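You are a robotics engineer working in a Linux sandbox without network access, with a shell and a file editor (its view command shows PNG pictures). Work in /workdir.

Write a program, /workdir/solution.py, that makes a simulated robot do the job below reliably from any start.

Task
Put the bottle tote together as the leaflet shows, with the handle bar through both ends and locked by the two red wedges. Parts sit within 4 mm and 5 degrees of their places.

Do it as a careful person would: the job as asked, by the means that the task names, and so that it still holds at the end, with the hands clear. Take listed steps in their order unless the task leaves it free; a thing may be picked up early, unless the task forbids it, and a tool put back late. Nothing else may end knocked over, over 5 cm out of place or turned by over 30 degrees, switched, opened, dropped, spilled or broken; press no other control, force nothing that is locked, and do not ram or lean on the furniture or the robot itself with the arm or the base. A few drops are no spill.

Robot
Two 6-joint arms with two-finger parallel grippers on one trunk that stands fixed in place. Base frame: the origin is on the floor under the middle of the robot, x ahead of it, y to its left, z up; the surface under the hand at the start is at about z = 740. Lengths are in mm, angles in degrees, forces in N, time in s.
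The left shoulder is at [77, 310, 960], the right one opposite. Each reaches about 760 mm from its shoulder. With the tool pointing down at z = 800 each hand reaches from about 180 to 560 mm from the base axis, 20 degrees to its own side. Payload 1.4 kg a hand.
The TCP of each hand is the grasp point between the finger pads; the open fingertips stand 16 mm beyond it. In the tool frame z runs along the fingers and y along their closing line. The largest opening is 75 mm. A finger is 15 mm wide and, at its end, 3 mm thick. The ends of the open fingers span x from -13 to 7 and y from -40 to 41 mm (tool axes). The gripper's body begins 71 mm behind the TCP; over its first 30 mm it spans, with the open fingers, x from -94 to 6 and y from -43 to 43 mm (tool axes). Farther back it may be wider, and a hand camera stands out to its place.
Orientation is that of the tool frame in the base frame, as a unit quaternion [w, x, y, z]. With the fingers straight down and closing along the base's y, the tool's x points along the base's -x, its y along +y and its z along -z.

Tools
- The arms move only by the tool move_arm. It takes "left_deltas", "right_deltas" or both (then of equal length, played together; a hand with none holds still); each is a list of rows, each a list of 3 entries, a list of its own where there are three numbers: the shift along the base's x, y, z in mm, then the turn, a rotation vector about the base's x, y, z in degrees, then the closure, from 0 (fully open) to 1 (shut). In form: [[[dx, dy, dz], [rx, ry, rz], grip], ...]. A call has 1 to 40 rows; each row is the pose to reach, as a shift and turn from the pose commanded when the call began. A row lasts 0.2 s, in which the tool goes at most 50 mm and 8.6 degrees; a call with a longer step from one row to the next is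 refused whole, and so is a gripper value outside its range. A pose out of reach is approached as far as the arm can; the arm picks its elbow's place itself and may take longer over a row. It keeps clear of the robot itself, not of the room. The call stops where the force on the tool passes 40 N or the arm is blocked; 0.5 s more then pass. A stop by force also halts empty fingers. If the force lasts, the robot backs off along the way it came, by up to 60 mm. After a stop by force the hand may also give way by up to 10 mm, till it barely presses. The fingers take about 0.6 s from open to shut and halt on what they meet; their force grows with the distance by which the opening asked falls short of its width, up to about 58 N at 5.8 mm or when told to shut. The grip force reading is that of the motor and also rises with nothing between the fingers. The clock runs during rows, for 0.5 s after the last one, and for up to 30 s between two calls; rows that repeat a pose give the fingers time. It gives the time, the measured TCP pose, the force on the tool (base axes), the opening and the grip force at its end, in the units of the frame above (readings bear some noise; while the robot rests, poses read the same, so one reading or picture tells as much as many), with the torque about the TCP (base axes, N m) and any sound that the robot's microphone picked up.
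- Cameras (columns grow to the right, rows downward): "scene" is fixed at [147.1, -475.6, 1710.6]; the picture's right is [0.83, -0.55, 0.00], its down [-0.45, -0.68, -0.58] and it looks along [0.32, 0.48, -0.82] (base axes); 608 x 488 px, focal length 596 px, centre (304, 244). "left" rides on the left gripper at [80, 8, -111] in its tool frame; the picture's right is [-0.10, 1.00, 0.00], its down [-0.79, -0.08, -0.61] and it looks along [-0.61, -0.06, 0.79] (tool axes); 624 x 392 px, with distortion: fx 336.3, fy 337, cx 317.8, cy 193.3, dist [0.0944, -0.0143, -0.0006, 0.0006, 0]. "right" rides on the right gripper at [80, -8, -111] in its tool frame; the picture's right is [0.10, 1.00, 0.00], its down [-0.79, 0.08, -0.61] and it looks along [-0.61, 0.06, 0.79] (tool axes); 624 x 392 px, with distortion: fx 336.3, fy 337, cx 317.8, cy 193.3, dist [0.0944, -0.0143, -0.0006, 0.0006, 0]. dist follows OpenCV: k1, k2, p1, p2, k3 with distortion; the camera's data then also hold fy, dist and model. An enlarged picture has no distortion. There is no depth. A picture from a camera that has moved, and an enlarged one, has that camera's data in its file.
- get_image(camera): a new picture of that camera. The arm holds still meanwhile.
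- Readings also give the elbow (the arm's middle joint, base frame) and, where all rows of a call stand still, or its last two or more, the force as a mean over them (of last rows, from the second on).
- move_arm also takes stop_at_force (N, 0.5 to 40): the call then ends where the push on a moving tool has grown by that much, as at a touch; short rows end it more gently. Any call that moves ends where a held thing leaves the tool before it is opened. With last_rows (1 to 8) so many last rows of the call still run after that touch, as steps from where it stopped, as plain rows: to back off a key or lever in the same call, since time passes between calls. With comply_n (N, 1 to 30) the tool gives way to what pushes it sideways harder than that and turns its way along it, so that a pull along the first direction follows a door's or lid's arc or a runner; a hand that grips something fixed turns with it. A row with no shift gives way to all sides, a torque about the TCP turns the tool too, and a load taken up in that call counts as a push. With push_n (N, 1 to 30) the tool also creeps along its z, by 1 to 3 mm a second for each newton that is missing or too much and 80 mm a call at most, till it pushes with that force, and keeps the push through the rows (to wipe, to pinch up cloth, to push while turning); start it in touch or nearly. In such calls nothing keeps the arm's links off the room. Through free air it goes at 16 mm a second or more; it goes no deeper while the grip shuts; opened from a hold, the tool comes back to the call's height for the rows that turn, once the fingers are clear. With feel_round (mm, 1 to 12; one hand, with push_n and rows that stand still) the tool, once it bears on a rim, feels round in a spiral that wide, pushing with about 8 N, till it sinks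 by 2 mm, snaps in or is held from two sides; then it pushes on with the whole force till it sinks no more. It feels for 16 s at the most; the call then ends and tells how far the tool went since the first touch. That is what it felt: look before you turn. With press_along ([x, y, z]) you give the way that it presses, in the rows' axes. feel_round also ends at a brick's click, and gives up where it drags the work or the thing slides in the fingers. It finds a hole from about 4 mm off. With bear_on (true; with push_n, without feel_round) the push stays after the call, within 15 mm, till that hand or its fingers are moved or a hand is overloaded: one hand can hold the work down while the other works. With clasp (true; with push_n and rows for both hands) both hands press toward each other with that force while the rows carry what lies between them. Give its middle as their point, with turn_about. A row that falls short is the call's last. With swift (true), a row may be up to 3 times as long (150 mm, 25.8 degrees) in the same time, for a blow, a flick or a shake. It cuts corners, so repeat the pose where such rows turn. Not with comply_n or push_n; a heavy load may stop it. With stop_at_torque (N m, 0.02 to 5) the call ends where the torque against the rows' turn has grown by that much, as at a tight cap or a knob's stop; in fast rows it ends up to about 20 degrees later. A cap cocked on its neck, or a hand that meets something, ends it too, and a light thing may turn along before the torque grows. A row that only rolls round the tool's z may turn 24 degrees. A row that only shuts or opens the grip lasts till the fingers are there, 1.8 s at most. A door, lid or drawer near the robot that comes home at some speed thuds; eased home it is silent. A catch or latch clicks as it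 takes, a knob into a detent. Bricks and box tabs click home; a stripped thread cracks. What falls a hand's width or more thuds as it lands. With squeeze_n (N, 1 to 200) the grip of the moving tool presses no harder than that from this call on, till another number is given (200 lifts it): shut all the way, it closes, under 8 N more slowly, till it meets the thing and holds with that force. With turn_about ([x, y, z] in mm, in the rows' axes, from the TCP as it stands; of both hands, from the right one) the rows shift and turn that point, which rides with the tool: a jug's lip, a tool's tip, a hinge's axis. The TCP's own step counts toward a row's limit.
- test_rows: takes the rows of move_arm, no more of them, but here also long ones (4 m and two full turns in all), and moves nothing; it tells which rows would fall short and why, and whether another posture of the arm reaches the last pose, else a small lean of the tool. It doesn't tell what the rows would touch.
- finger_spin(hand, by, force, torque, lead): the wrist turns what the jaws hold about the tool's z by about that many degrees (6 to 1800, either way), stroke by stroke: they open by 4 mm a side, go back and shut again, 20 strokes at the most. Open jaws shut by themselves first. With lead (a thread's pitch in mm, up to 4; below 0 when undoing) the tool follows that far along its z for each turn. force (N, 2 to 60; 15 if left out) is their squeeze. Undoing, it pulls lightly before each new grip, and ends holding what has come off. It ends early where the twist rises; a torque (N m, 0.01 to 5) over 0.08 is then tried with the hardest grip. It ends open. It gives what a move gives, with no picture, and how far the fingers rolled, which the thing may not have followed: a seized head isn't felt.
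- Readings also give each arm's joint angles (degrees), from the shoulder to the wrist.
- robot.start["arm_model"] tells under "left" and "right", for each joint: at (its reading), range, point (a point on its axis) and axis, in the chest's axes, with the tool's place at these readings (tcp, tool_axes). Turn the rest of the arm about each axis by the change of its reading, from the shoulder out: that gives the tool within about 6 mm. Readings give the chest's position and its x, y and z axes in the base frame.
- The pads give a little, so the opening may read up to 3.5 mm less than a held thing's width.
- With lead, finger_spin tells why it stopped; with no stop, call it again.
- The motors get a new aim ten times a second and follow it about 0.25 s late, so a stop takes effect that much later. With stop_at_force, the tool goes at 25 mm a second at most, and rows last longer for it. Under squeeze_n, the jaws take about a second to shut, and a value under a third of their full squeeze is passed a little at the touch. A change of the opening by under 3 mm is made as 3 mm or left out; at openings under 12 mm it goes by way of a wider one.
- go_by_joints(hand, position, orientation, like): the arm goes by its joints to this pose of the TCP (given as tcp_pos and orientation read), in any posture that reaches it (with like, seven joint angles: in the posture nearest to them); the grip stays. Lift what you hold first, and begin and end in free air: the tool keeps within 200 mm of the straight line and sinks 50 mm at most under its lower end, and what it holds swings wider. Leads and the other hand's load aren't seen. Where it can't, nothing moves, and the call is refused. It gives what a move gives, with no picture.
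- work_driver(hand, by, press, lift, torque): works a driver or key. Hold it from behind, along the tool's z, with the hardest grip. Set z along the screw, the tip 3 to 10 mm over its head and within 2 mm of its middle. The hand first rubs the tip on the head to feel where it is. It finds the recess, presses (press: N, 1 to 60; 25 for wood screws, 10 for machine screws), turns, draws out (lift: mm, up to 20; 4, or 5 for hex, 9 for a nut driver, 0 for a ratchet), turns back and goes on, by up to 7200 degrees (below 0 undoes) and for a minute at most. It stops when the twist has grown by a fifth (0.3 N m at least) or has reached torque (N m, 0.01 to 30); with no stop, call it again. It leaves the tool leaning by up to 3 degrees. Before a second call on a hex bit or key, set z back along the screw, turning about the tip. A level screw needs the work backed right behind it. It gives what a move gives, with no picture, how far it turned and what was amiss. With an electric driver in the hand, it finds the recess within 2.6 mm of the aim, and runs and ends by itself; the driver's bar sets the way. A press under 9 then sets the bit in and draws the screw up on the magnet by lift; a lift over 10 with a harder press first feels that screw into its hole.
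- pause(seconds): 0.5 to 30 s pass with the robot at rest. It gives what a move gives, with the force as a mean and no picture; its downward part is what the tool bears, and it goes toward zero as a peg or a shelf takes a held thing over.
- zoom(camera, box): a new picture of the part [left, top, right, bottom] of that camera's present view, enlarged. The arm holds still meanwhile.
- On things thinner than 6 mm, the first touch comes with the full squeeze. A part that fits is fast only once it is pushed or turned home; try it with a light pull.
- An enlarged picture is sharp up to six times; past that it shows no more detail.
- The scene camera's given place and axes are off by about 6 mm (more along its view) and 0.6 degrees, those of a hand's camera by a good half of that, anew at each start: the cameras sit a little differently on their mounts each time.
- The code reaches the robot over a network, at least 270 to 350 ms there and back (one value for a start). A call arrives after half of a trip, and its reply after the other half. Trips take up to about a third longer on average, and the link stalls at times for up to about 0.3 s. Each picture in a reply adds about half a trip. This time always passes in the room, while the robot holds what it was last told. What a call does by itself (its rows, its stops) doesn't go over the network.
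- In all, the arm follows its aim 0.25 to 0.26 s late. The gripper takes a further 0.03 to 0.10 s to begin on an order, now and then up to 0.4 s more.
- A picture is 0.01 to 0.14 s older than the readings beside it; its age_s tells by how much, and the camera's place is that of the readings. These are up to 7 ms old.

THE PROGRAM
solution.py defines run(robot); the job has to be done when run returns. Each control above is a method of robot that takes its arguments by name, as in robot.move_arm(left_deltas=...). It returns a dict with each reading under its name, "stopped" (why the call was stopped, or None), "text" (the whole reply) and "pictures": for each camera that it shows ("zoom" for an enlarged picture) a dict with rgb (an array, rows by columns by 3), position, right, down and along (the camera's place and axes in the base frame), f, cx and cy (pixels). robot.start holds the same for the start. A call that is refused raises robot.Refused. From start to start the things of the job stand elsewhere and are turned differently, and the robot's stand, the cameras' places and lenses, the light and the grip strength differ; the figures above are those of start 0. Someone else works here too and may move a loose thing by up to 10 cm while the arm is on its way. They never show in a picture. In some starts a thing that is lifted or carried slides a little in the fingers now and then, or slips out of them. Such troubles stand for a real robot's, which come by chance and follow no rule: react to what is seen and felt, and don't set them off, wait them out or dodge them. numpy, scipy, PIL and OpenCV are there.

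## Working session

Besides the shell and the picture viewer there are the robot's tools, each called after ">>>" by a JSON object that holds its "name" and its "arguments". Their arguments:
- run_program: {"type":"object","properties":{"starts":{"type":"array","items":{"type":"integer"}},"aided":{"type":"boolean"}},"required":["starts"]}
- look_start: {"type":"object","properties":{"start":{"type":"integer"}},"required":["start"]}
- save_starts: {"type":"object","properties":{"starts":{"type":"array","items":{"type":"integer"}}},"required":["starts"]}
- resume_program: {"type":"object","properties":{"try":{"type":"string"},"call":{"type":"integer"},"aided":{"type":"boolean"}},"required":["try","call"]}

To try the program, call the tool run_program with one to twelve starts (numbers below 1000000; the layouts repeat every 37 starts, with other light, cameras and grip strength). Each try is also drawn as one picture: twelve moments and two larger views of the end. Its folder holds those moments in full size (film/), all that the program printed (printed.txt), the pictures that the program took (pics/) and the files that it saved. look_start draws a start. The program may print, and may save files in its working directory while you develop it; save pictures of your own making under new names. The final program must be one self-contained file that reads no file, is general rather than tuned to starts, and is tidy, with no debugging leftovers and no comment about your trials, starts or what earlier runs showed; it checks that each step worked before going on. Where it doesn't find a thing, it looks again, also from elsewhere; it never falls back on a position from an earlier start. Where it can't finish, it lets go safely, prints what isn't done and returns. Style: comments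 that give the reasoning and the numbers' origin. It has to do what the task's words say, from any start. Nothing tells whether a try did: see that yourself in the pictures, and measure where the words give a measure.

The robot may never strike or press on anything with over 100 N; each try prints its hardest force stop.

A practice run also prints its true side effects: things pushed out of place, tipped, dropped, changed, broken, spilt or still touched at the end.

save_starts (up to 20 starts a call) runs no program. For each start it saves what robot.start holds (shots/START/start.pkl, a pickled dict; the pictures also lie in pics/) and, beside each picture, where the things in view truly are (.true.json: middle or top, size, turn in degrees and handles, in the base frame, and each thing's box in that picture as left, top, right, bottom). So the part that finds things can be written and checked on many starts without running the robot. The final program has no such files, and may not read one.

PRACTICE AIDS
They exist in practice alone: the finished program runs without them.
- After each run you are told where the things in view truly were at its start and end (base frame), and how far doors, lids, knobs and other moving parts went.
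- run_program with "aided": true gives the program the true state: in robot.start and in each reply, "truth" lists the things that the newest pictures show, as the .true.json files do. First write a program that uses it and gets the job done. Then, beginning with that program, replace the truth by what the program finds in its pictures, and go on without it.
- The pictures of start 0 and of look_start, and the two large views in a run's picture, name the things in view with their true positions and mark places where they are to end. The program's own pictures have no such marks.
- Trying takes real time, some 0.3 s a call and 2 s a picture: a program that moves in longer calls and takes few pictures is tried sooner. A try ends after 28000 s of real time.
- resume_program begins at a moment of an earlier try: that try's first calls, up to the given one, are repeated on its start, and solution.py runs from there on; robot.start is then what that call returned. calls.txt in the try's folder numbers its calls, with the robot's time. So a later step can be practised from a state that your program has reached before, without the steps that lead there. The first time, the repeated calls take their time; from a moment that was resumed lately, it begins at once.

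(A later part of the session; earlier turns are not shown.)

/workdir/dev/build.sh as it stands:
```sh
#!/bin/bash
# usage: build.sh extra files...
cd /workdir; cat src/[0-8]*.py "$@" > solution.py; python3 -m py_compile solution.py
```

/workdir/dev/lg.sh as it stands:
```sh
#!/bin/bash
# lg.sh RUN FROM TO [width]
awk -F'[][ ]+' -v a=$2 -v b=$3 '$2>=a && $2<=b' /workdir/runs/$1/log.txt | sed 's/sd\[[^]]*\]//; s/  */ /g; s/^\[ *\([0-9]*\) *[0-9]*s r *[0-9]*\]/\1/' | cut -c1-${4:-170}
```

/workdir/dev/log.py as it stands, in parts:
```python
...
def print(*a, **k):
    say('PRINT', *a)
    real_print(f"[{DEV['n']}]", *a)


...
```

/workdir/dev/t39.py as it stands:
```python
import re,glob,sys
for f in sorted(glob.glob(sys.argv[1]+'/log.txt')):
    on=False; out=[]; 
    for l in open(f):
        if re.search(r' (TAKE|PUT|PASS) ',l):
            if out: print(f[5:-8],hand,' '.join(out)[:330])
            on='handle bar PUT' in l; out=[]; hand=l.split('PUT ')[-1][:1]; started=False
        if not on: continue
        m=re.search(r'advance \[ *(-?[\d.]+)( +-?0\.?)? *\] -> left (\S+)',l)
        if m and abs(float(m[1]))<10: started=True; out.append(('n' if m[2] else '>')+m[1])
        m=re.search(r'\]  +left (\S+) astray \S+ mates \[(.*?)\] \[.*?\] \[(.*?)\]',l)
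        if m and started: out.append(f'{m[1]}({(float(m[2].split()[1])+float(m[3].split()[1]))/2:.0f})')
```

```bash
cd /workdir && cat dev/summ.py | head -40 && OMP_NUM_THREADS=1 python3 dev/summ.py runs/024_start* | cut -c1-200; OMP_NUM_THREADS=1 python3 dev/t39.py 'runs/024_start*'
```

```text
"""One line per step of a logged run: calls used, misses, troubles."""
import re, sys
for run in sys.argv[1:]:
    print('==', run)
    lines = open(run.rstrip('/') + '/log.txt').read().splitlines()
    cur = None; out = []
    for l in lines:
        m = re.match(r'\[ *(\d+) +(\d+)s r *(\d+)\] (.*)', l)
        if not m:
            continue
        n, t, text = int(m[1]), int(m[2]), m[4]
        k = re.match(r'(.*?) (TAKE|PUT|PASS) (\w+) .*?cost ([\d.]+)', text)
        if k:
            cur = dict(n=n, text=f'{k[1]} {k[2]} {k[3][0]} c{k[4]}', adv=0, ex=[]); out.append(cur)
        elif text.startswith('END'):
            out.append(dict(n=n, text=f'END {t}s real {m[3]}', adv=0, ex=[]))
        elif cur is not None:
            if 'advance' in text: cur['adv'] += 1
            for key in ("PRINT", "spot", "DRAG", "INJECTED"):
                if key in text and 'slipped' not in text:
                    cur['ex'].append(f'{n}:' + re.sub(r'\.\d*','',re.sub(' +', ' ', text.strip())).replace('PRINT ','').replace('INJECTED DROP of','DROP')[:44 if key != 'spot' else 38])
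        elif 'spot' in text or 'PRINT' in text:
            print('  ', n, re.sub(' +', ' ', text)[:120])
    row = ''
    for a, b in zip(out, out[1:] + [out[-1]]):
        s = f"{a['n']} {a['text']}" + (f" adv{a['adv']}" if a['adv'] else '')
        if a['ex']: s += ' {' + '; '.join(a['ex'][:7]) + ('...' if len(a['ex']) > 7 else '') + '}'
        if 'TAKE' in s and row: print('  ', row); row = ''
        row += s + ' | '
    print('  ', row)
== runs/024_start111
   27 end TAKE l c2.1 | 38 end PUT l c2.1 adv5 | 
   60 end TAKE l c2.0 | 72 end PUT l c2.0 adv4 | 
   97 long divider TAKE r c2.8 | 109 long divider PUT r c3.5 adv4 | 
   140 short divider TAKE l c1.9 | 151 short divider PUT l c2.0 adv5 | 
   184 rail TAKE r c2.6 | 196 rail PUT r c6.1 adv5 | 
   225 rail TAKE r c2.3 | 236 rail PUT r c1.8 adv6 | 
   263 handle bar TAKE r c8.0 | 280 handle bar PUT r c5.4 adv11 | 
   338 wedge TAKE l c2.1 | 352 wedge PUT l c1.9 adv5 | 
   380 wedge TAKE l c1.7 | 394 wedge PUT l c2.4 adv3 | 427 END 1040s real 1982 | 
== runs/024_start112
   28 spot rail 1 True 13 [-138.4 -306.8 -9.7] yaw -87.9 up [-57.2 -2.1] ERR [-0.4 0.2 0.3] yaw 0.1 truetilt 90
   28 end TAKE l c2.1 | 40 end PUT l c2.2 adv3 | 
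   60 end TAKE l c2.0 | 71 end PUT l c2.1 adv4 | 
   91 long divider TAKE r c2.9 | 104 long divider PUT r c4.0 adv5 | 
   131 short divider TAKE l c1.9 | 141 short divider PUT l c2.1 adv6 | 
   174 rail TAKE r c4.9 | 185 rail PUT r c6.1 adv5 | 
   217 rail TAKE r c7.0 | 227 rail PASS l c1.9 | 246 rail PUT l c1.9 adv5 | 
   278 handle bar TAKE r c9.3 | 297 handle bar PASS l c7.8 | 319 handle bar PUT l c6.6 adv9 | 
   380 wedge TAKE l c2.1 | 393 wedge PUT l c1.7 adv3 | 
   419 wedge TAKE l c1.7 | 430 wedge PUT l c1.9 adv4 | 462 END 1229s real 2379 | 
== runs/024_start113
   28 spot rail 1 True 13 [-136.1 -346.3 0.1] yaw -65.4 up [-51.3 -24.1] ERR [-0.1 -0.3 0.1] yaw -0.4 truetilt 98
   28 end TAKE l c2.0 | 39 end PUT l c2.0 adv6 | 
   62 end TAKE l c2.0 | 73 end PUT l c2.0 adv3 | 
   93 long divider TAKE r c3.5 | 105 long divider PUT r c11.0 adv5 | 
   134 short divider TAKE l c1.8 | 146 short divider PUT l c2.1 adv6 | 
   179 rail TAKE r c5.2 | 191 rail PUT r c5.9 adv6 | 
   224 rail TAKE r c2.7 | 238 rail PASS l c3.5 | 257 rail PUT l c3.1 adv6 | 
   290 handle bar TAKE r c8.8 | 301 handle bar PUT r c14.4 adv12 | 
   362 wedge TAKE l c2.0 | 375 wedge PUT l c1.6 adv3 | 
   401 wedge TAKE l c1.7 | 415 wedge PUT l c1.6 adv3 | 447 END 1158s real 2236 | 
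== runs/024_start114
   28 spot rail 2 True 13 [ 96.4 -271.2 19.7] yaw -91.0 up [-0.2 -0.2] ERR [ 0.4 -0.2 -0.3] yaw 0.0 truetilt 0
   28 end TAKE l c1.8 | 39 end PUT l c1.9 adv3 | 
   65 end TAKE l c1.8 | 77 end PUT l c1.9 adv3 | 
   102 long divider TAKE r c1.8 | 116 long divider PASS l c1.0 | 135 long divider PASS r c1.0 | 154 long divider PASS l c5.5 | 173 long divider PUT l c5.3 adv5 | 
   206 short divider TAKE l c1.8 | 220 short divider PUT l c2.0 adv6 | 
   260 rail TAKE r c1.7 | 273 rail PASS l c11.9 | 293 rail PUT l c12.0 adv5 | 
   333 rail TAKE r c4.3 | 345 rail PUT r c3.1 adv7 | 
   379 handle bar TAKE r c11.5 | 394 handle bar PUT r c6.1 adv8 | 
   455 wedge TAKE l c2.0 | 469 wedge PUT l c1.7 adv3 | 
   499 wedge TAKE l c1.6 | 512 wedge PUT l c2.2 adv3 | 549 END 1464s real 2830 | 
== runs/024_start115
   28 spot rail 2 True 13 [ 91.1 -300.9 19.8] yaw 110.2 up [-0.3 -0. ] ERR [ 0.1 0.1 -0.2] yaw 0.2 truetilt 0
   28 spot wedge 1 False 13 [-70.1 385.5 35. ] yaw -0.1 up [-0.1 -0.3] ERR [-0.1 0.5 0. ] yaw -0.1 truetilt 0
   35 spot wedge 1 True 14 [-70. 385.3 35.4] yaw -0.3 up [-0.3 -0.2] ERR [-0. 0.3 0.4] yaw -0.3 truetilt 0
   35 end TAKE l c2.1 | 47 end PUT l c2.1 adv3 | 
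   76 end TAKE l c2.0 | 88 end PUT l c2.0 adv4 | 
   113 long divider TAKE r c3.4 | 125 long divider PUT r c4.8 adv5 | 
   155 short divider TAKE l c1.9 | 168 short divider PUT l c2.0 adv23 | 
   235 rail TAKE r c1.9 | 246 rail PUT r c10.6 adv6 | 
   273 rail TAKE r c2.3 | 284 rail PUT r c1.7 adv6 | 
   315 handle bar TAKE r c9.3 | 332 handle bar PASS l c8.5 | 350 handle bar PUT l c7.3 adv13 | 
   428 wedge TAKE l c2.1 | 441 wedge PUT l c1.4 adv8 | 
   472 wedge TAKE l c1.7 | 486 wedge PUT l c2.1 adv3 | 522 END 1366s real 2755 | 
== runs/024_start116
   28 end TAKE l c1.9 | 40 end PUT l c1.9 adv17 | 
   92 end TAKE l c1.9 {115:the near end has slid in the fingers} | 
   116 end TAKE l c2.0 | 130 end PUT l c2.0 adv4 | 
   155 long divider TAKE r c3.7 | 168 long divider PUT r c13.3 adv4 {203:spot long divider True 3 [-2 -0 47] ya} | 
   203 long divider TAKE l c7.6 | 214 long divider PUT l c11.0 adv1 | 
   232 short divider TAKE l c1.8 | 245 short divider PUT l c2.1 adv5 | 
   284 rail TAKE r c1.6 | 297 rail PASS l c6.2 | 316 rail PUT l c5.5 adv5 | 
   352 rail TAKE r c2.3 | 364 rail PUT r c1.9 adv7 | 
   398 handle bar TAKE r c10.7 {419:the bar has slid in the fingers} | 
   420 handle bar TAKE r c1.6 {427:the bar has moved} | 
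   428 handle bar TAKE r c3.6 {431:the bar has moved} | 
   432 handle bar TAKE r c5.3 | 443 handle bar PASS l c6.6 | 461 handle bar PUT l c6.3 adv18 {513:the bar has slid in the fingers} | 518 handle bar PUT l c11.8 adv18 | 
   598 wedge TAKE l c2.1 | 611 wedge PUT l c1.5 adv3 | 
   641 wedge TAKE l c1.6 | 655 wedge PUT l c2.0 adv3 | 692 END 1759s real 3075 | 
== runs/024_start117
   31 spot rail 2 True 13 [ 98.2 -263. 20. ] yaw -75.9 up [-0.2 -0.1] ERR [ 0.2 -0. 0. ] yaw 0.1 truetilt 0
   31 end TAKE l c2.1 | 42 end PUT l c2.0 adv3 | 
   70 end TAKE l c2.2 {91:the near end has slid in the fingers} | 
   92 end TAKE l c2.0 | 104 end PUT l c2.1 adv3 | 
   128 long divider TAKE r c3.0 | 141 long divider PUT r c6.1 adv5 | 
   173 short divider TAKE l c1.9 | 185 short divider PUT l c1.9 adv16 | 
   239 rail TAKE r c5.3 | 251 rail PUT r c5.7 adv6 | 
   284 rail TAKE r c3.2 | 296 rail PUT r c2.1 adv10 | 
   334 handle bar TAKE r c9.8 | 353 handle bar PUT r c11.4 adv9 | 
   405 wedge TAKE l c2.1 | 419 wedge PUT l c1.6 adv4 | 
   450 wedge TAKE l c1.7 | 463 wedge PUT l c2.3 adv3 | 502 END 1207s real 2382 | 
== runs/024_start120
   29 spot rail 2 True 13 [ 108.1 -317.3 20. ] yaw -76.1 up [-0. -0.] ERR [ 0.1 -0.3 0. ] yaw -0.1 truetilt 0
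   29 end TAKE l c1.8 | 41 end PUT l c2.0 adv3 | 
   69 end TAKE l c1.8 | 82 end PUT l c2.0 adv3 | 
   111 long divider TAKE r c4.2 | 123 long divider PUT r c10.6 adv5 | 
   157 short divider TAKE l c1.8 | 168 short divider PUT l c2.1 adv5 | 
   207 rail TAKE r c1.6 | 219 rail PASS l c8.9 | 241 rail PUT l c8.1 adv6 | 
   283 rail TAKE r c4.4 | 297 rail PUT r c2.1 adv6 | 
   330 handle bar TAKE r c6.2 | 343 handle bar PASS l c6.0 | 360 handle bar PUT l c5.3 adv9 | 
   413 wedge TAKE l c2.0 | 427 wedge PUT l c1.8 adv4 | 
   458 wedge TAKE l c1.6 | 471 wedge PUT l c3.6 adv3 | 508 END 1326s real 2532 | 
== runs/024_start121
   28 spot rail 2 True 13 [ 94.2 -273.2 19.8] yaw -80.3 up [-0.1 -0.2] ERR [ 0.2 -0.2 -0.2] yaw -0.3 truetilt 0
   28 end TAKE l c2.1 {49:the near end has slid in the fingers} | 
   50 end TAKE l c2.1 | 64 end PUT l c2.1 adv4 | 
   90 end TAKE l c2.0 | 102 end PUT l c2.1 adv4 | 
   127 long divider TAKE r c3.3 | 139 long divider PUT r c6.1 adv5 | 
   172 short divider TAKE l c1.9 | 183 short divider PUT l c2.0 adv5 | 
   222 rail TAKE r c4.8 | 234 rail PUT r c6.7 adv6 | 
   268 rail TAKE r c2.3 | 280 rail PUT r c2.3 adv7 | 
   314 handle bar TAKE r c7.8 | 326 handle bar PUT r c5.8 adv12 | 
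   384 wedge TAKE l c2.0 | 397 wedge PUT l c1.9 adv3 | 
   427 wedge TAKE l c1.6 | 438 wedge PUT l c2.3 adv3 | 475 END 1191s real 2315 | 
== runs/024_start124
   28 spot rail 1 True 13 [ -79.7 -315.5 20.1] yaw -90.2 up [ 0.2 -0. ] ERR [ 0.3 -0.5 0.1] yaw -0.2 truetilt 0
   28 end TAKE l c1.9 | 40 end PUT l c2.1 adv4 | 
   67 end TAKE l c2.0 | 79 end PUT l c2.2 adv3 | 
   107 long divider TAKE r c3.3 | 119 long divider PUT r c10.0 adv5 | 
   155 short divider TAKE l c1.8 | 167 short divider PUT l c2.2 adv21 | 
   232 rail TAKE r c6.0 | 245 rail PUT r c5.8 adv7 | 
   290 rail TAKE r c2.0 | 303 rail PUT r c2.4 adv11 | 
   347 handle bar TAKE r c7.3 | 360 handle bar PUT r c5.6 adv11 | 
   433 wedge TAKE l c2.0 | 446 wedge PUT l c1.5 adv5 | 
   478 wedge TAKE l c1.6 | 490 wedge PUT l c2.4 adv3 | 526 END 1294s real 2667 | 
== runs/024_start129
   29 spot rail 1 True 13 [-103.9 -316.1 19.8] yaw -75.0 up [ 0. -0.1] ERR [ 0.1 -0.1 -0.2] yaw 0.0 truetilt 0
   29 end TAKE l c1.8 | 40 end PUT l c1.9 adv6 | 
   71 end TAKE l c1.9 | 83 end PUT l c2.0 adv3 | 
   111 long divider TAKE r c5.9 | 124 long divider PASS l c4.4 | 141 long divider PUT l c4.2 adv4 | 
   169 short divider TAKE l c1.8 | 183 short divider PUT l c2.0 adv6 | 
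   223 rail TAKE l c2.1 | 235 rail PASS r c6.4 | 252 rail PUT r c5.6 adv8 | 
   299 rail TAKE r c2.6 | 312 rail PUT r c3.5 adv7 | 
   346 handle bar TAKE r c11.6 | 359 handle bar PUT r c6.4 adv8 | 
   420 wedge TAKE l c1.9 | 435 wedge PUT l c1.4 adv3 | 
   465 wedge TAKE l c1.6 | 477 wedge PUT l c2.3 adv3 | 514 END 1297s real 2588 | 
== runs/024_start130
   30 spot rail 2 True 13 [ 82.2 -329.4 19.7] yaw -83.5 up [ 0. -0.] ERR [ 0.2 -0.4 -0.3] yaw -0.5 truetilt 0
   30 end TAKE l c1.8 | 42 end PUT l c1.8 adv3 | 
   67 end TAKE l c1.8 | 80 end PUT l c1.9 adv3 | 
   105 long divider TAKE r c3.6 | 118 long divider PUT r c9.5 adv5 | 
   152 short divider TAKE l c1.8 | 164 short divider PUT l c2.0 adv7 | 
   205 rail TAKE r c5.8 | 216 rail PUT r c6.6 adv7 | 
   251 rail TAKE r c3.0 | 264 rail PUT r c2.5 adv6 | 
   298 handle bar TAKE r c11.5 | 309 handle bar PUT r c6.1 {315:spot bar True 2 [ 130 -281 11] yaw 92 ; 319:spot bar True 4 [ 130 -271 11] yaw 90 } | 
   319 handle bar TAKE r c5.2 | 330 handle bar PASS l c6.2 | 349 handle bar PUT l c5.5 adv9 {411:spot bar True 3 [ 1 -3 170] yaw 90 up } | 
   411 handle bar TAKE r c5.5 | 419 handle bar PUT r c6.2 adv1 | 
   439 wedge TAKE l c1.9 | 452 wedge PUT l c1.5 adv3 | 
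   482 wedge TAKE l c1.6 | 493 wedge PUT l c2.0 adv4 | 530 END 1297s real 2290 | 
024_start111 r n0 0.3(0)
024_start112 l n0 0.9(0)
024_start113 r n0 2.2(0) n0 0.5(-0)
024_start114 r n0 0.9(-0)
024_start115 l n0 -1.1(-1) >1.7 -1.4(-0) n0 0.1(-0)
024_start116 l n0 7.7(-3) n0 -4.0(-1) n0 -3.7(-1) n3. 1.8(-1) n0 2.3(-1) n-1.8 -1.1(-1)
024_start117 r n0 0.8(-0)
024_start120 l n0 -0.2(-0)
024_start121 r n0 0.1(0)
024_start124 r n0 2.5(-0) n0 0.9(-0)
024_start129 r n0 0.5(1)
024_start130 l n0 -0.6(-0)
024_start130 r n0 0.6(0)
```

```bash
cd /workdir && python3 - <<'E'
import re,glob,numpy as np
for f in sorted(glob.glob('runs/024_start*/log.txt')):
    L=[(int(m[1]),int(m[2]),float(m[3])) for m in (re.match(r'\[ *(\d+).*look .*s:(\d+)/([\d.]+)',l) for l in open(f)) if m]
    s=np.array([l[2] for l in L if l[1]/max(l[2],.01)>40])
    print(f[5:-8],len(s),'median %.2f'%np.median(s),'low',[(l[0],l[2]) for l in L if l[2]<0.6 and l[1]/max(l[2],.01)>40][:7], '| !!',sum('!!' in l for l in open(f)), 'spots',sum(' spot ' in l for l in open(f)))
E
dev/lg.sh 024_start116 410 440 180 | head -20
```

```text
024_start111 46 median 0.92 low [] | !! 0 spots 0
024_start112 46 median 0.91 low [] | !! 0 spots 1
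024_start113 46 median 0.90 low [] | !! 0 spots 1
024_start114 80 median 0.91 low [] | !! 0 spots 1
024_start115 64 median 0.93 low [] | !! 0 spots 3
024_start116 107 median 0.90 low [] | !! 0 spots 1
024_start117 76 median 0.94 low [] | !! 0 spots 1
024_start120 79 median 0.92 low [(471, 0.58)] | !! 0 spots 1
024_start121 77 median 0.93 low [] | !! 0 spots 1
024_start124 81 median 0.91 low [] | !! 0 spots 1
024_start129 76 median 0.90 low [] | !! 0 spots 1
024_start130 79 median 0.91 low [] | !! 1 spots 4
411 watcher [-229.8 -284.6 132.6]
415 look r:76/0.95 l:295/0.94 s:39/0.83 | bar 149/0.93 w0.65 [ 147.8 -284.7 77.8] yaw -77.8 up [-29.8 -21.4] ERR [-0.2 0.3 -0.2] yaw 0.2 truetilt 41
419 PRINT the bar has slid in the fingers
420 handle bar TAKE right bar cost 1.6 act 0.0 at [ 2. 0. 22.] z [-0.17, -0.0, -0.98] x [ 1. 0. -0.2] open 42 back 60.0
427 look r:171/0.99 s:70/0.85 | bar 95/0.89 w0.67 [ 136.6 -312.6 27.1] yaw -76.4 up [-4.4 2.5] ERR [ 3.6 -30.6 9.1] yaw 0.6 truetilt 90
427 PRINT the bar has moved
428 handle bar TAKE right bar cost 3.6 act 2.0 at [ 6. 0. 16.] z [0.5, 0.0, -0.87] x [-0.9 0. -0.5] open 42 back 60.0
431 look r:84/0.99 s:115/0.84 | bar 81/0.92 w0.64 [ 133.1 -282.4 18.3] yaw -76.8 up [-55.8 -13.1] ERR [ 0.1 -0.4 0.3] yaw 0.2 truetilt 90
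431 PRINT the bar has moved
432 handle bar TAKE right bar cost 5.3 act 2.0 at [37. 8. 11.] z [0.34, -0.94, 0.0] x [ 0.9 0.3 -0. ] open 44 back 60.0
435 look r:91/0.88 s:143/0.89 | bar 73/0.90 w0.66 [ 133.3 -282.2 17.8] yaw -76.8 up [-55.8 -13.1] ERR [ 0.3 -0.2 -0.2] yaw 0.2 truetilt 90
440 gripped 21.8 of 22.0 lag [ 0. 0.1 0.2 0. -0. -0. ]
```

```bash
cd /workdir && dev/build.sh && grep -n -i "open(\|pickle\|truth\|DEV\b\|debug\|TODO" solution.py; wc -l solution.py; md5sum solution.py; cp solution.py dev/solution_025.py
```

```text
2586 solution.py
0e095aff41469588763569a7728a6ba8  solution.py
```

>>> {"name": "run_program", "arguments": {"starts": [20,21,22,23,24,25,26,27,28,29,30,31], "aided": false}}

```text
start 20: the program ran to its end; ended at 1252 s after 505 calls; force stops 0; side effects: none; picture: runs/025_start20/film.png
truly, at the start (base frame, mm): tote end middle [460.0, 320.0, 849.0], turned 0.0 degrees; tote end middle [460.0, 255.0, 849.0], turned 0.0 degrees; long divider middle [505.0, -280.0, 793.0], turned -90.0 degrees; short divider middle [450.0, 190.0, 789.0], turned 0.0 degrees; side rail middle [395.0, -280.0, 775.0], turned -90.0 degrees; side rail middle [450.0, -280.0, 775.0], turned -90.0 degrees; handle bar middle [640.0, -280.0, 778.0], turned -90.0 degrees; tusk wedge middle [405.0, 385.0, 790.0], turned 0.0 degrees; tusk wedge middle [475.0, 385.0, 790.0], turned 0.0 degrees; tote floor middle [475.0, 0.0, 764.0], turned -90.0 degrees; tote board middle [520.0, 0.0, 764.0], turned -90.0 degrees
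truly, at the end (base frame, mm): tote end middle [475.0, 94.0, 859.0], turned 0.0 degrees; tote end middle [475.0, -94.0, 859.0], turned 0.0 degrees; long divider middle [476.0, 1.0, 803.0], turned -90.0 degrees; short divider middle [476.0, 0.0, 807.0], turned 0.0 degrees; side rail middle [407.0, 0.0, 833.0], turned -90.0 degrees; side rail middle [543.0, 0.0, 833.0], turned -90.0 degrees; handle bar middle [475.0, 0.0, 926.0], turned -90.0 degrees; tusk wedge middle [475.0, 106.0, 939.0], turned -1.0 degrees; tusk wedge middle [476.0, -108.0, 939.0], turned -1.0 degrees

start 21: the program ran to its end; ended at 1234 s after 461 calls; force stops 0; side effects: none; picture: runs/025_start21/film.png
truly, at the start (base frame, mm): tote end middle [460.0, 320.0, 849.0], turned 0.0 degrees; tote end middle [460.0, 255.0, 849.0], turned 0.0 degrees; long divider middle [505.0, -280.0, 793.0], turned -90.0 degrees; short divider middle [450.0, 190.0, 789.0], turned 0.0 degrees; side rail middle [395.0, -280.0, 775.0], turned -90.0 degrees; side rail middle [450.0, -280.0, 775.0], turned -90.0 degrees; handle bar middle [640.0, -280.0, 778.0], turned -90.0 degrees; tusk wedge middle [405.0, 385.0, 790.0], turned 0.0 degrees; tusk wedge middle [475.0, 385.0, 790.0], turned 0.0 degrees
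truly, at the end (base frame, mm): tote end middle [475.0, 94.0, 859.0], turned 0.0 degrees; tote end middle [475.0, -94.0, 859.0], turned 0.0 degrees; long divider middle [476.0, 1.0, 803.0], turned -90.0 degrees; short divider middle [476.0, 0.0, 807.0], turned 0.0 degrees; side rail middle [543.0, 0.0, 833.0], turned -90.0 degrees; side rail middle [407.0, 0.0, 833.0], turned -90.0 degrees; handle bar middle [476.0, 0.0, 926.0], turned -90.0 degrees; tusk wedge middle [476.0, 106.0, 939.0], turned -1.0 degrees; tusk wedge middle [476.0, -107.0, 939.0], turned -1.0 degrees

start 22: the program ran to its end; ended at 64 s after 11 calls; force stops 0; side effects: none; picture: runs/025_start22/film.png
truly, at the start (base frame, mm): tote end middle [460.0, 370.0, 849.0], turned 0.0 degrees; tote end middle [460.0, 305.0, 849.0], turned 0.0 degrees; long divider middle [505.0, -230.0, 793.0], turned -90.0 degrees; short divider middle [450.0, 240.0, 789.0], turned 0.0 degrees; side rail middle [395.0, -230.0, 775.0], turned -90.0 degrees; side rail middle [450.0, -230.0, 775.0], turned -90.0 degrees; handle bar middle [640.0, -230.0, 778.0], turned -90.0 degrees; tusk wedge middle [405.0, 435.0, 790.0], turned 0.0 degrees; tusk wedge middle [475.0, 435.0, 790.0], turned 0.0 degrees
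truly, at the end (base frame, mm): tote end middle [460.0, 370.0, 849.0], turned 0.0 degrees; tote end middle [460.0, 305.0, 849.0], turned 0.0 degrees; long divider middle [505.0, -230.0, 793.0], turned -90.0 degrees; short divider middle [450.0, 240.0, 789.0], turned 0.0 degrees; side rail middle [395.0, -230.0, 775.0], turned -90.0 degrees; side rail middle [450.0, -230.0, 775.0], turned -90.0 degrees; handle bar middle [640.0, -230.0, 778.0], turned -90.0 degrees; tusk wedge middle [405.0, 435.0, 790.0], turned 0.0 degrees; tusk wedge middle [475.0, 435.0, 790.0], turned 0.0 degrees
Not finished: the board with the tote's parts isn't to be seen.  Still to go in: end, end, long divider, short divider, rail, rail, handle bar, wedge, wedge

start 23: the program ran to its end; ended at 1158 s after 482 calls; force stops 0; side effects: none; picture: runs/025_start23/film.png
truly, at the start (base frame, mm): tote end middle [460.0, 370.0, 849.0], turned 0.0 degrees; tote end middle [460.0, 305.0, 849.0], turned 0.0 degrees; long divider middle [505.0, -230.0, 793.0], turned -90.0 degrees; short divider middle [450.0, 240.0, 789.0], turned 0.0 degrees; side rail middle [395.0, -230.0, 775.0], turned -90.0 degrees; side rail middle [450.0, -230.0, 775.0], turned -90.0 degrees; handle bar middle [640.0, -230.0, 778.0], turned -90.0 degrees; tusk wedge middle [405.0, 435.0, 790.0], turned 0.0 degrees; tusk wedge middle [475.0, 435.0, 790.0], turned 0.0 degrees; tote floor middle [475.0, 50.0, 764.0], turned -90.0 degrees; tote board middle [520.0, 50.0, 764.0], turned -90.0 degrees
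truly, at the end (base frame, mm): tote end middle [476.0, -44.0, 859.0], turned 0.0 degrees; tote end middle [476.0, 144.0, 859.0], turned 0.0 degrees; long divider middle [476.0, 50.0, 803.0], turned -90.0 degrees; short divider middle [476.0, 51.0, 807.0], turned 0.0 degrees; side rail middle [544.0, 49.0, 833.0], turned -90.0 degrees; side rail middle [408.0, 49.0, 833.0], turned -90.0 degrees; handle bar middle [476.0, 50.0, 926.0], turned -90.0 degrees; tusk wedge middle [477.0, 156.0, 939.0], turned -1.0 degrees; tusk wedge middle [476.0, -57.0, 939.0], turned 0.0 degrees
the wedge 2 isn't where it was
the wedge 2 isn't where it was

start 24: the program ran to its end; ended at 1427 s after 537 calls; force stops 0; side effects: none; picture: runs/025_start24/film.png
truly, at the start (base frame, mm): tote end middle [460.0, 320.0, 849.0], turned 0.0 degrees; tote end middle [460.0, 255.0, 849.0], turned 0.0 degrees; long divider middle [505.0, -280.0, 793.0], turned -90.0 degrees; short divider middle [450.0, 190.0, 789.0], turned 0.0 degrees; side rail middle [395.0, -280.0, 775.0], turned -90.0 degrees; side rail middle [450.0, -280.0, 775.0], turned -90.0 degrees; handle bar middle [640.0, -280.0, 778.0], turned -90.0 degrees; tusk wedge middle [405.0, 385.0, 790.0], turned 0.0 degrees; tusk wedge middle [475.0, 385.0, 790.0], turned 0.0 degrees; tote floor middle [475.0, 0.0, 764.0], turned -90.0 degrees; tote board middle [520.0, 0.0, 764.0], turned -90.0 degrees
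truly, at the end (base frame, mm): tote end middle [475.0, 94.0, 859.0], turned 0.0 degrees; tote end middle [476.0, -94.0, 859.0], turned 0.0 degrees; long divider middle [475.0, 1.0, 803.0], turned -90.0 degrees; short divider middle [476.0, 1.0, 807.0], turned 0.0 degrees; side rail middle [543.0, 0.0, 833.0], turned -90.0 degrees; side rail middle [407.0, 0.0, 833.0], turned -90.0 degrees; handle bar middle [476.0, 1.0, 926.0], turned -90.0 degrees; tusk wedge middle [476.0, 108.0, 939.0], turned 0.0 degrees; tusk wedge middle [476.0, -106.0, 939.0], turned 0.0 degrees
the wedge 2 isn't where it was
the wedge 2 has moved
the wedge 2 isn't where it was
the wedge 2 isn't where it was
the wedge 2 isn't where it was

start 25: the program ran to its end; ended at 1187 s after 473 calls; force stops 0; side effects: none; picture: runs/025_start25/film.png
truly, at the start (base frame, mm): tote end middle [460.0, 320.0, 849.0], turned 0.0 degrees; tote end middle [460.0, 255.0, 849.0], turned 0.0 degrees; long divider middle [505.0, -280.0, 793.0], turned -90.0 degrees; short divider middle [450.0, 190.0, 789.0], turned 0.0 degrees; side rail middle [395.0, -280.0, 775.0], turned -90.0 degrees; side rail middle [450.0, -280.0, 775.0], turned -90.0 degrees; handle bar middle [640.0, -280.0, 778.0], turned -90.0 degrees; tusk wedge middle [405.0, 385.0, 790.0], turned 0.0 degrees; tusk wedge middle [475.0, 385.0, 790.0], turned 0.0 degrees
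truly, at the end (base frame, mm): tote end middle [476.0, 94.0, 859.0], turned 0.0 degrees; tote end middle [475.0, -94.0, 859.0], turned 0.0 degrees; long divider middle [475.0, 1.0, 803.0], turned -90.0 degrees; short divider middle [475.0, 0.0, 807.0], turned 0.0 degrees; side rail middle [408.0, 0.0, 833.0], turned -90.0 degrees; side rail middle [544.0, 0.0, 833.0], turned -90.0 degrees; handle bar middle [476.0, 0.0, 926.0], turned -90.0 degrees; tusk wedge middle [477.0, 106.0, 939.0], turned -1.0 degrees; tusk wedge middle [476.0, -107.0, 939.0], turned -2.0 degrees

start 26: the program ran to its end; ended at 1086 s after 452 calls; force stops 0; side effects: none; picture: runs/025_start26/film.png
truly, at the start (base frame, mm): tote end middle [460.0, 370.0, 849.0], turned 0.0 degrees; tote end middle [460.0, 305.0, 849.0], turned 0.0 degrees; long divider middle [505.0, -230.0, 793.0], turned -90.0 degrees; short divider middle [450.0, 240.0, 789.0], turned 0.0 degrees; side rail middle [395.0, -230.0, 775.0], turned -90.0 degrees; side rail middle [450.0, -230.0, 775.0], turned -90.0 degrees; handle bar middle [640.0, -230.0, 778.0], turned -90.0 degrees; tusk wedge middle [405.0, 435.0, 790.0], turned 0.0 degrees; tusk wedge middle [475.0, 435.0, 790.0], turned 0.0 degrees; tote floor middle [475.0, 50.0, 764.0], turned -90.0 degrees; tote board middle [520.0, 50.0, 764.0], turned -90.0 degrees
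truly, at the end (base frame, mm): tote end middle [476.0, -44.0, 859.0], turned 0.0 degrees; tote end middle [476.0, 144.0, 859.0], turned 0.0 degrees; long divider middle [476.0, 50.0, 803.0], turned -90.0 degrees; short divider middle [476.0, 50.0, 807.0], turned 0.0 degrees; side rail middle [544.0, 50.0, 833.0], turned -90.0 degrees; side rail middle [408.0, 50.0, 833.0], turned -90.0 degrees; handle bar middle [476.0, 50.0, 926.0], turned -90.0 degrees; tusk wedge middle [477.0, 157.0, 939.0], turned 0.0 degrees; tusk wedge middle [477.0, -57.0, 939.0], turned 0.0 degrees

start 27: the program ran to its end; ended at 1185 s after 365 calls; force stops 0; side effects: wj handle is still touched; picture: runs/025_start27/film.png
truly, at the start (base frame, mm): tote end middle [460.0, 320.0, 849.0], turned 0.0 degrees; tote end middle [460.0, 255.0, 849.0], turned 0.0 degrees; long divider middle [505.0, -280.0, 793.0], turned -90.0 degrees; short divider middle [450.0, 190.0, 789.0], turned 0.0 degrees; side rail middle [395.0, -280.0, 775.0], turned -90.0 degrees; side rail middle [549.0, -322.0, 775.0], turned 90.0 degrees; handle bar middle [640.0, -280.0, 778.0], turned -90.0 degrees; tusk wedge middle [405.0, 385.0, 790.0], turned 0.0 degrees; tusk wedge middle [475.0, 385.0, 790.0], turned 0.0 degrees; tote floor middle [475.0, 0.0, 764.0], turned -90.0 degrees; tote board middle [520.0, 0.0, 764.0], turned -90.0 degrees
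truly, at the end (base frame, mm): tote end middle [476.0, 98.0, 859.0], turned 0.0 degrees; tote end middle [475.0, -91.0, 859.0], turned 0.0 degrees; long divider middle [475.0, 2.0, 803.0], turned -90.0 degrees; short divider middle [475.0, 1.0, 807.0], turned 0.0 degrees; side rail middle [407.0, 3.0, 833.0], turned -90.0 degrees; side rail middle [544.0, 3.0, 833.0], turned -90.0 degrees; handle bar middle [475.0, -30.0, 927.0], turned -90.0 degrees; tusk wedge middle [405.0, 385.0, 790.0], turned 0.0 degrees; tusk wedge middle [475.0, 385.0, 790.0], turned 0.0 degrees; tote floor middle [475.0, 1.0, 764.0], turned -90.0 degrees; tote board middle [520.0, 0.0, 764.0], turned -90.0 degrees; yellow scrap pan middle [740.0, -270.0, 754.0], turned -90.0 degrees; tote leaflet middle [809.0, 56.0, 873.0], turned -89.0 degrees
the right arm can't reach there
there is no grasp that gets the handle bar to its place
there is no free way for the right arm
there is no grasp that gets the handle bar to its place
there is no free way for the right arm
there is no grasp that gets the handle bar to its place
there is no free way for the right arm
there is no free way for the right arm
there is no free way for the right arm
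there is no free way for the right arm
there is no free way for the right arm
there is no free way for the right arm
there is no free way for the right arm
there is no free way for the right arm
there is no free way for the right arm
there is no free way for the right arm
there is no free way for the right arm
there is no free way for the right arm
there is no free way for the right arm
there is no free way for the right arm
there is no free way for the right arm
Not finished: the end couldn't be put in.  Still to go in: end, handle bar, wedge, wedge
there is no free way for the right arm
there is no free way for the right arm
there is no free way for the right arm
there is no free way for the right arm

start 28: the program ran to its end; ended at 1169 s after 438 calls; force stops 0; side effects: none; picture: runs/025_start28/film.png
truly, at the start (base frame, mm): tote end middle [460.0, 320.0, 849.0], turned 0.0 degrees; tote end middle [460.0, 255.0, 849.0], turned 0.0 degrees; long divider middle [505.0, -280.0, 793.0], turned -90.0 degrees; short divider middle [450.0, 190.0, 789.0], turned 0.0 degrees; side rail middle [588.0, -314.0, 775.0], turned 101.0 degrees; side rail middle [450.0, -280.0, 775.0], turned -90.0 degrees; handle bar middle [640.0, -280.0, 778.0], turned -90.0 degrees; tusk wedge middle [405.0, 385.0, 790.0], turned 0.0 degrees; tusk wedge middle [475.0, 385.0, 790.0], turned 0.0 degrees
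truly, at the end (base frame, mm): tote end middle [476.0, 93.0, 859.0], turned 0.0 degrees; tote end middle [476.0, -95.0, 859.0], turned 0.0 degrees; long divider middle [476.0, -1.0, 803.0], turned -90.0 degrees; short divider middle [476.0, -1.0, 807.0], turned 0.0 degrees; side rail middle [544.0, -1.0, 833.0], turned -90.0 degrees; side rail middle [408.0, -1.0, 833.0], turned -90.0 degrees; handle bar middle [476.0, 0.0, 926.0], turned -90.0 degrees; tusk wedge middle [477.0, 106.0, 939.0], turned -1.0 degrees; tusk wedge middle [477.0, -108.0, 939.0], turned -1.0 degrees

start 29: the program ran to its end; ended at 1133 s after 439 calls; force stops 0; side effects: none; picture: runs/025_start29/film.png
truly, at the start (base frame, mm): tote end middle [460.0, 320.0, 849.0], turned 0.0 degrees; tote end middle [460.0, 255.0, 849.0], turned 0.0 degrees; long divider middle [505.0, -280.0, 793.0], turned -90.0 degrees; short divider middle [450.0, 190.0, 789.0], turned 0.0 degrees; side rail middle [395.0, -280.0, 775.0], turned -90.0 degrees; side rail middle [450.0, -280.0, 775.0], turned -90.0 degrees; handle bar middle [640.0, -280.0, 778.0], turned -90.0 degrees; tusk wedge middle [405.0, 385.0, 790.0], turned 0.0 degrees; tusk wedge middle [475.0, 385.0, 790.0], turned 0.0 degrees; tote floor middle [475.0, 0.0, 764.0], turned -90.0 degrees; tote board middle [520.0, 0.0, 764.0], turned -90.0 degrees
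truly, at the end (base frame, mm): tote end middle [475.0, 94.0, 859.0], turned 0.0 degrees; tote end middle [476.0, -94.0, 859.0], turned 0.0 degrees; long divider middle [475.0, 0.0, 803.0], turned -90.0 degrees; short divider middle [475.0, 0.0, 807.0], turned 0.0 degrees; side rail middle [407.0, -1.0, 833.0], turned -90.0 degrees; side rail middle [544.0, 0.0, 833.0], turned -90.0 degrees; handle bar middle [476.0, -1.0, 926.0], turned -90.0 degrees; tusk wedge middle [476.0, 106.0, 939.0], turned 0.0 degrees; tusk wedge middle [476.0, -108.0, 939.0], turned -1.0 degrees
the wedge 2 isn't where it was

start 30: the program ran to its end; ended at 1886 s after 672 calls; force stops 0; side effects: none; picture: runs/025_start30/film.png
truly, at the start (base frame, mm): tote end middle [460.0, 370.0, 849.0], turned 0.0 degrees; tote end middle [460.0, 305.0, 849.0], turned 0.0 degrees; long divider middle [505.0, -230.0, 793.0], turned -90.0 degrees; short divider middle [450.0, 240.0, 789.0], turned 0.0 degrees; side rail middle [395.0, -230.0, 775.0], turned -90.0 degrees; side rail middle [451.0, -269.0, 775.0], turned -90.0 degrees; handle bar middle [640.0, -230.0, 778.0], turned -90.0 degrees; tusk wedge middle [405.0, 435.0, 790.0], turned 0.0 degrees; tusk wedge middle [475.0, 435.0, 790.0], turned 0.0 degrees; tote floor middle [475.0, 50.0, 764.0], turned -90.0 degrees; tote board middle [520.0, 50.0, 764.0], turned -90.0 degrees
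truly, at the end (base frame, mm): tote end middle [476.0, 144.0, 859.0], turned 0.0 degrees; tote end middle [475.0, -44.0, 859.0], turned 0.0 degrees; long divider middle [475.0, 50.0, 803.0], turned -90.0 degrees; short divider middle [475.0, 50.0, 807.0], turned 0.0 degrees; side rail middle [543.0, 49.0, 833.0], turned -90.0 degrees; side rail middle [408.0, 50.0, 833.0], turned 90.0 degrees; handle bar middle [475.0, 50.0, 926.0], turned -91.0 degrees; tusk wedge middle [474.0, -57.0, 939.0], turned 179.0 degrees; tusk wedge middle [477.0, 157.0, 939.0], turned -2.0 degrees
the part slipped out of the fingers
the near end has moved
there is no grasp that gets the end to its place
there is no grasp that gets the end to its place
there is no grasp that gets the end to its place
the rail 1 has slid in the fingers
the bar has slid in the fingers
the right arm didn't get where it was sent

start 31: the program ran to its end; ended at 1359 s after 520 calls; force stops 0; side effects: none; picture: runs/025_start31/film.png
truly, at the start (base frame, mm): tote end middle [510.0, 320.0, 849.0], turned 0.0 degrees; tote end middle [510.0, 255.0, 849.0], turned 0.0 degrees; long divider middle [555.0, -280.0, 793.0], turned -90.0 degrees; short divider middle [500.0, 190.0, 789.0], turned 0.0 degrees; side rail middle [445.0, -280.0, 775.0], turned -90.0 degrees; side rail middle [500.0, -280.0, 775.0], turned -90.0 degrees; handle bar middle [690.0, -280.0, 778.0], turned -90.0 degrees; tusk wedge middle [455.0, 385.0, 790.0], turned 0.0 degrees; tusk wedge middle [525.0, 385.0, 790.0], turned 0.0 degrees; tote floor middle [525.0, 0.0, 764.0], turned -90.0 degrees; tote board middle [570.0, 0.0, 764.0], turned -90.0 degrees
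truly, at the end (base frame, mm): tote end middle [526.0, -94.0, 859.0], turned 0.0 degrees; tote end middle [526.0, 94.0, 859.0], turned 0.0 degrees; long divider middle [526.0, 0.0, 803.0], turned -90.0 degrees; short divider middle [527.0, 0.0, 807.0], turned 0.0 degrees; side rail middle [594.0, 0.0, 833.0], turned 90.0 degrees; side rail middle [458.0, 0.0, 833.0], turned -90.0 degrees; handle bar middle [526.0, -1.0, 926.0], turned 90.0 degrees; tusk wedge middle [527.0, 106.0, 939.0], turned 0.0 degrees; tusk wedge middle [527.0, -108.0, 939.0], turned -1.0 degrees
the far end has moved
```

```bash
cd /workdir && ls runs/025_start22/pics | head -30 | tr '\n' ' '; cut -c1-160 runs/025_start22/calls.txt | head -14; python3 - <<'E'
import cv2,glob,numpy as np
fs=sorted(glob.glob('runs/025_start22/pics/*scene.png'))
cv2.imwrite('/tmp/a.png',np.hstack([cv2.imread(f) for f in (fs[1],fs[-1])]))
E
```

```text
000_left.json 000_left.png 000_right.json 000_right.png 000_scene.json 000_scene.png 001_scene.json 001_scene.png 006_scene.json 006_scene.png 011_scene.json 011_scene.png 1 0.2 s get_image
2 11.6 s move_arm
3 18.7 s move_arm
4 19.3 s get_image
5 30.7 s move_arm
6 37.9 s move_arm
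7 38.4 s get_image
8 49.5 s move_arm
9 56.6 s move_arm
10 60.1 s move_arm
11 63.6 s move_arm
```

View /tmp/a.png

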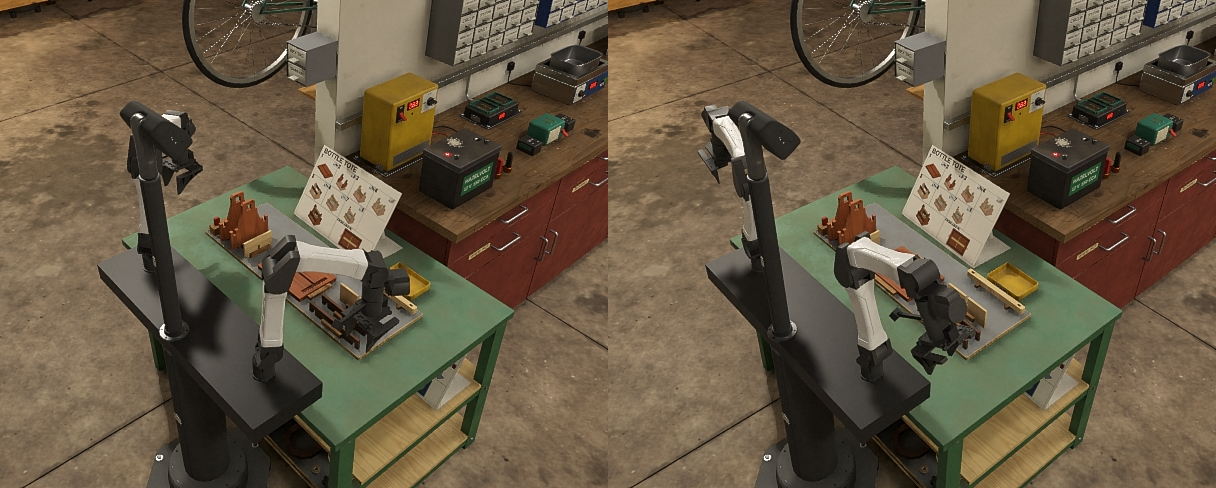

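>>> {"name": "save_starts", "arguments": {"starts": [22]}}

```text
shots/22: start.pkl, pics/000_scene.true.json, pics/000_right.true.json, pics/000_left.true.json
```

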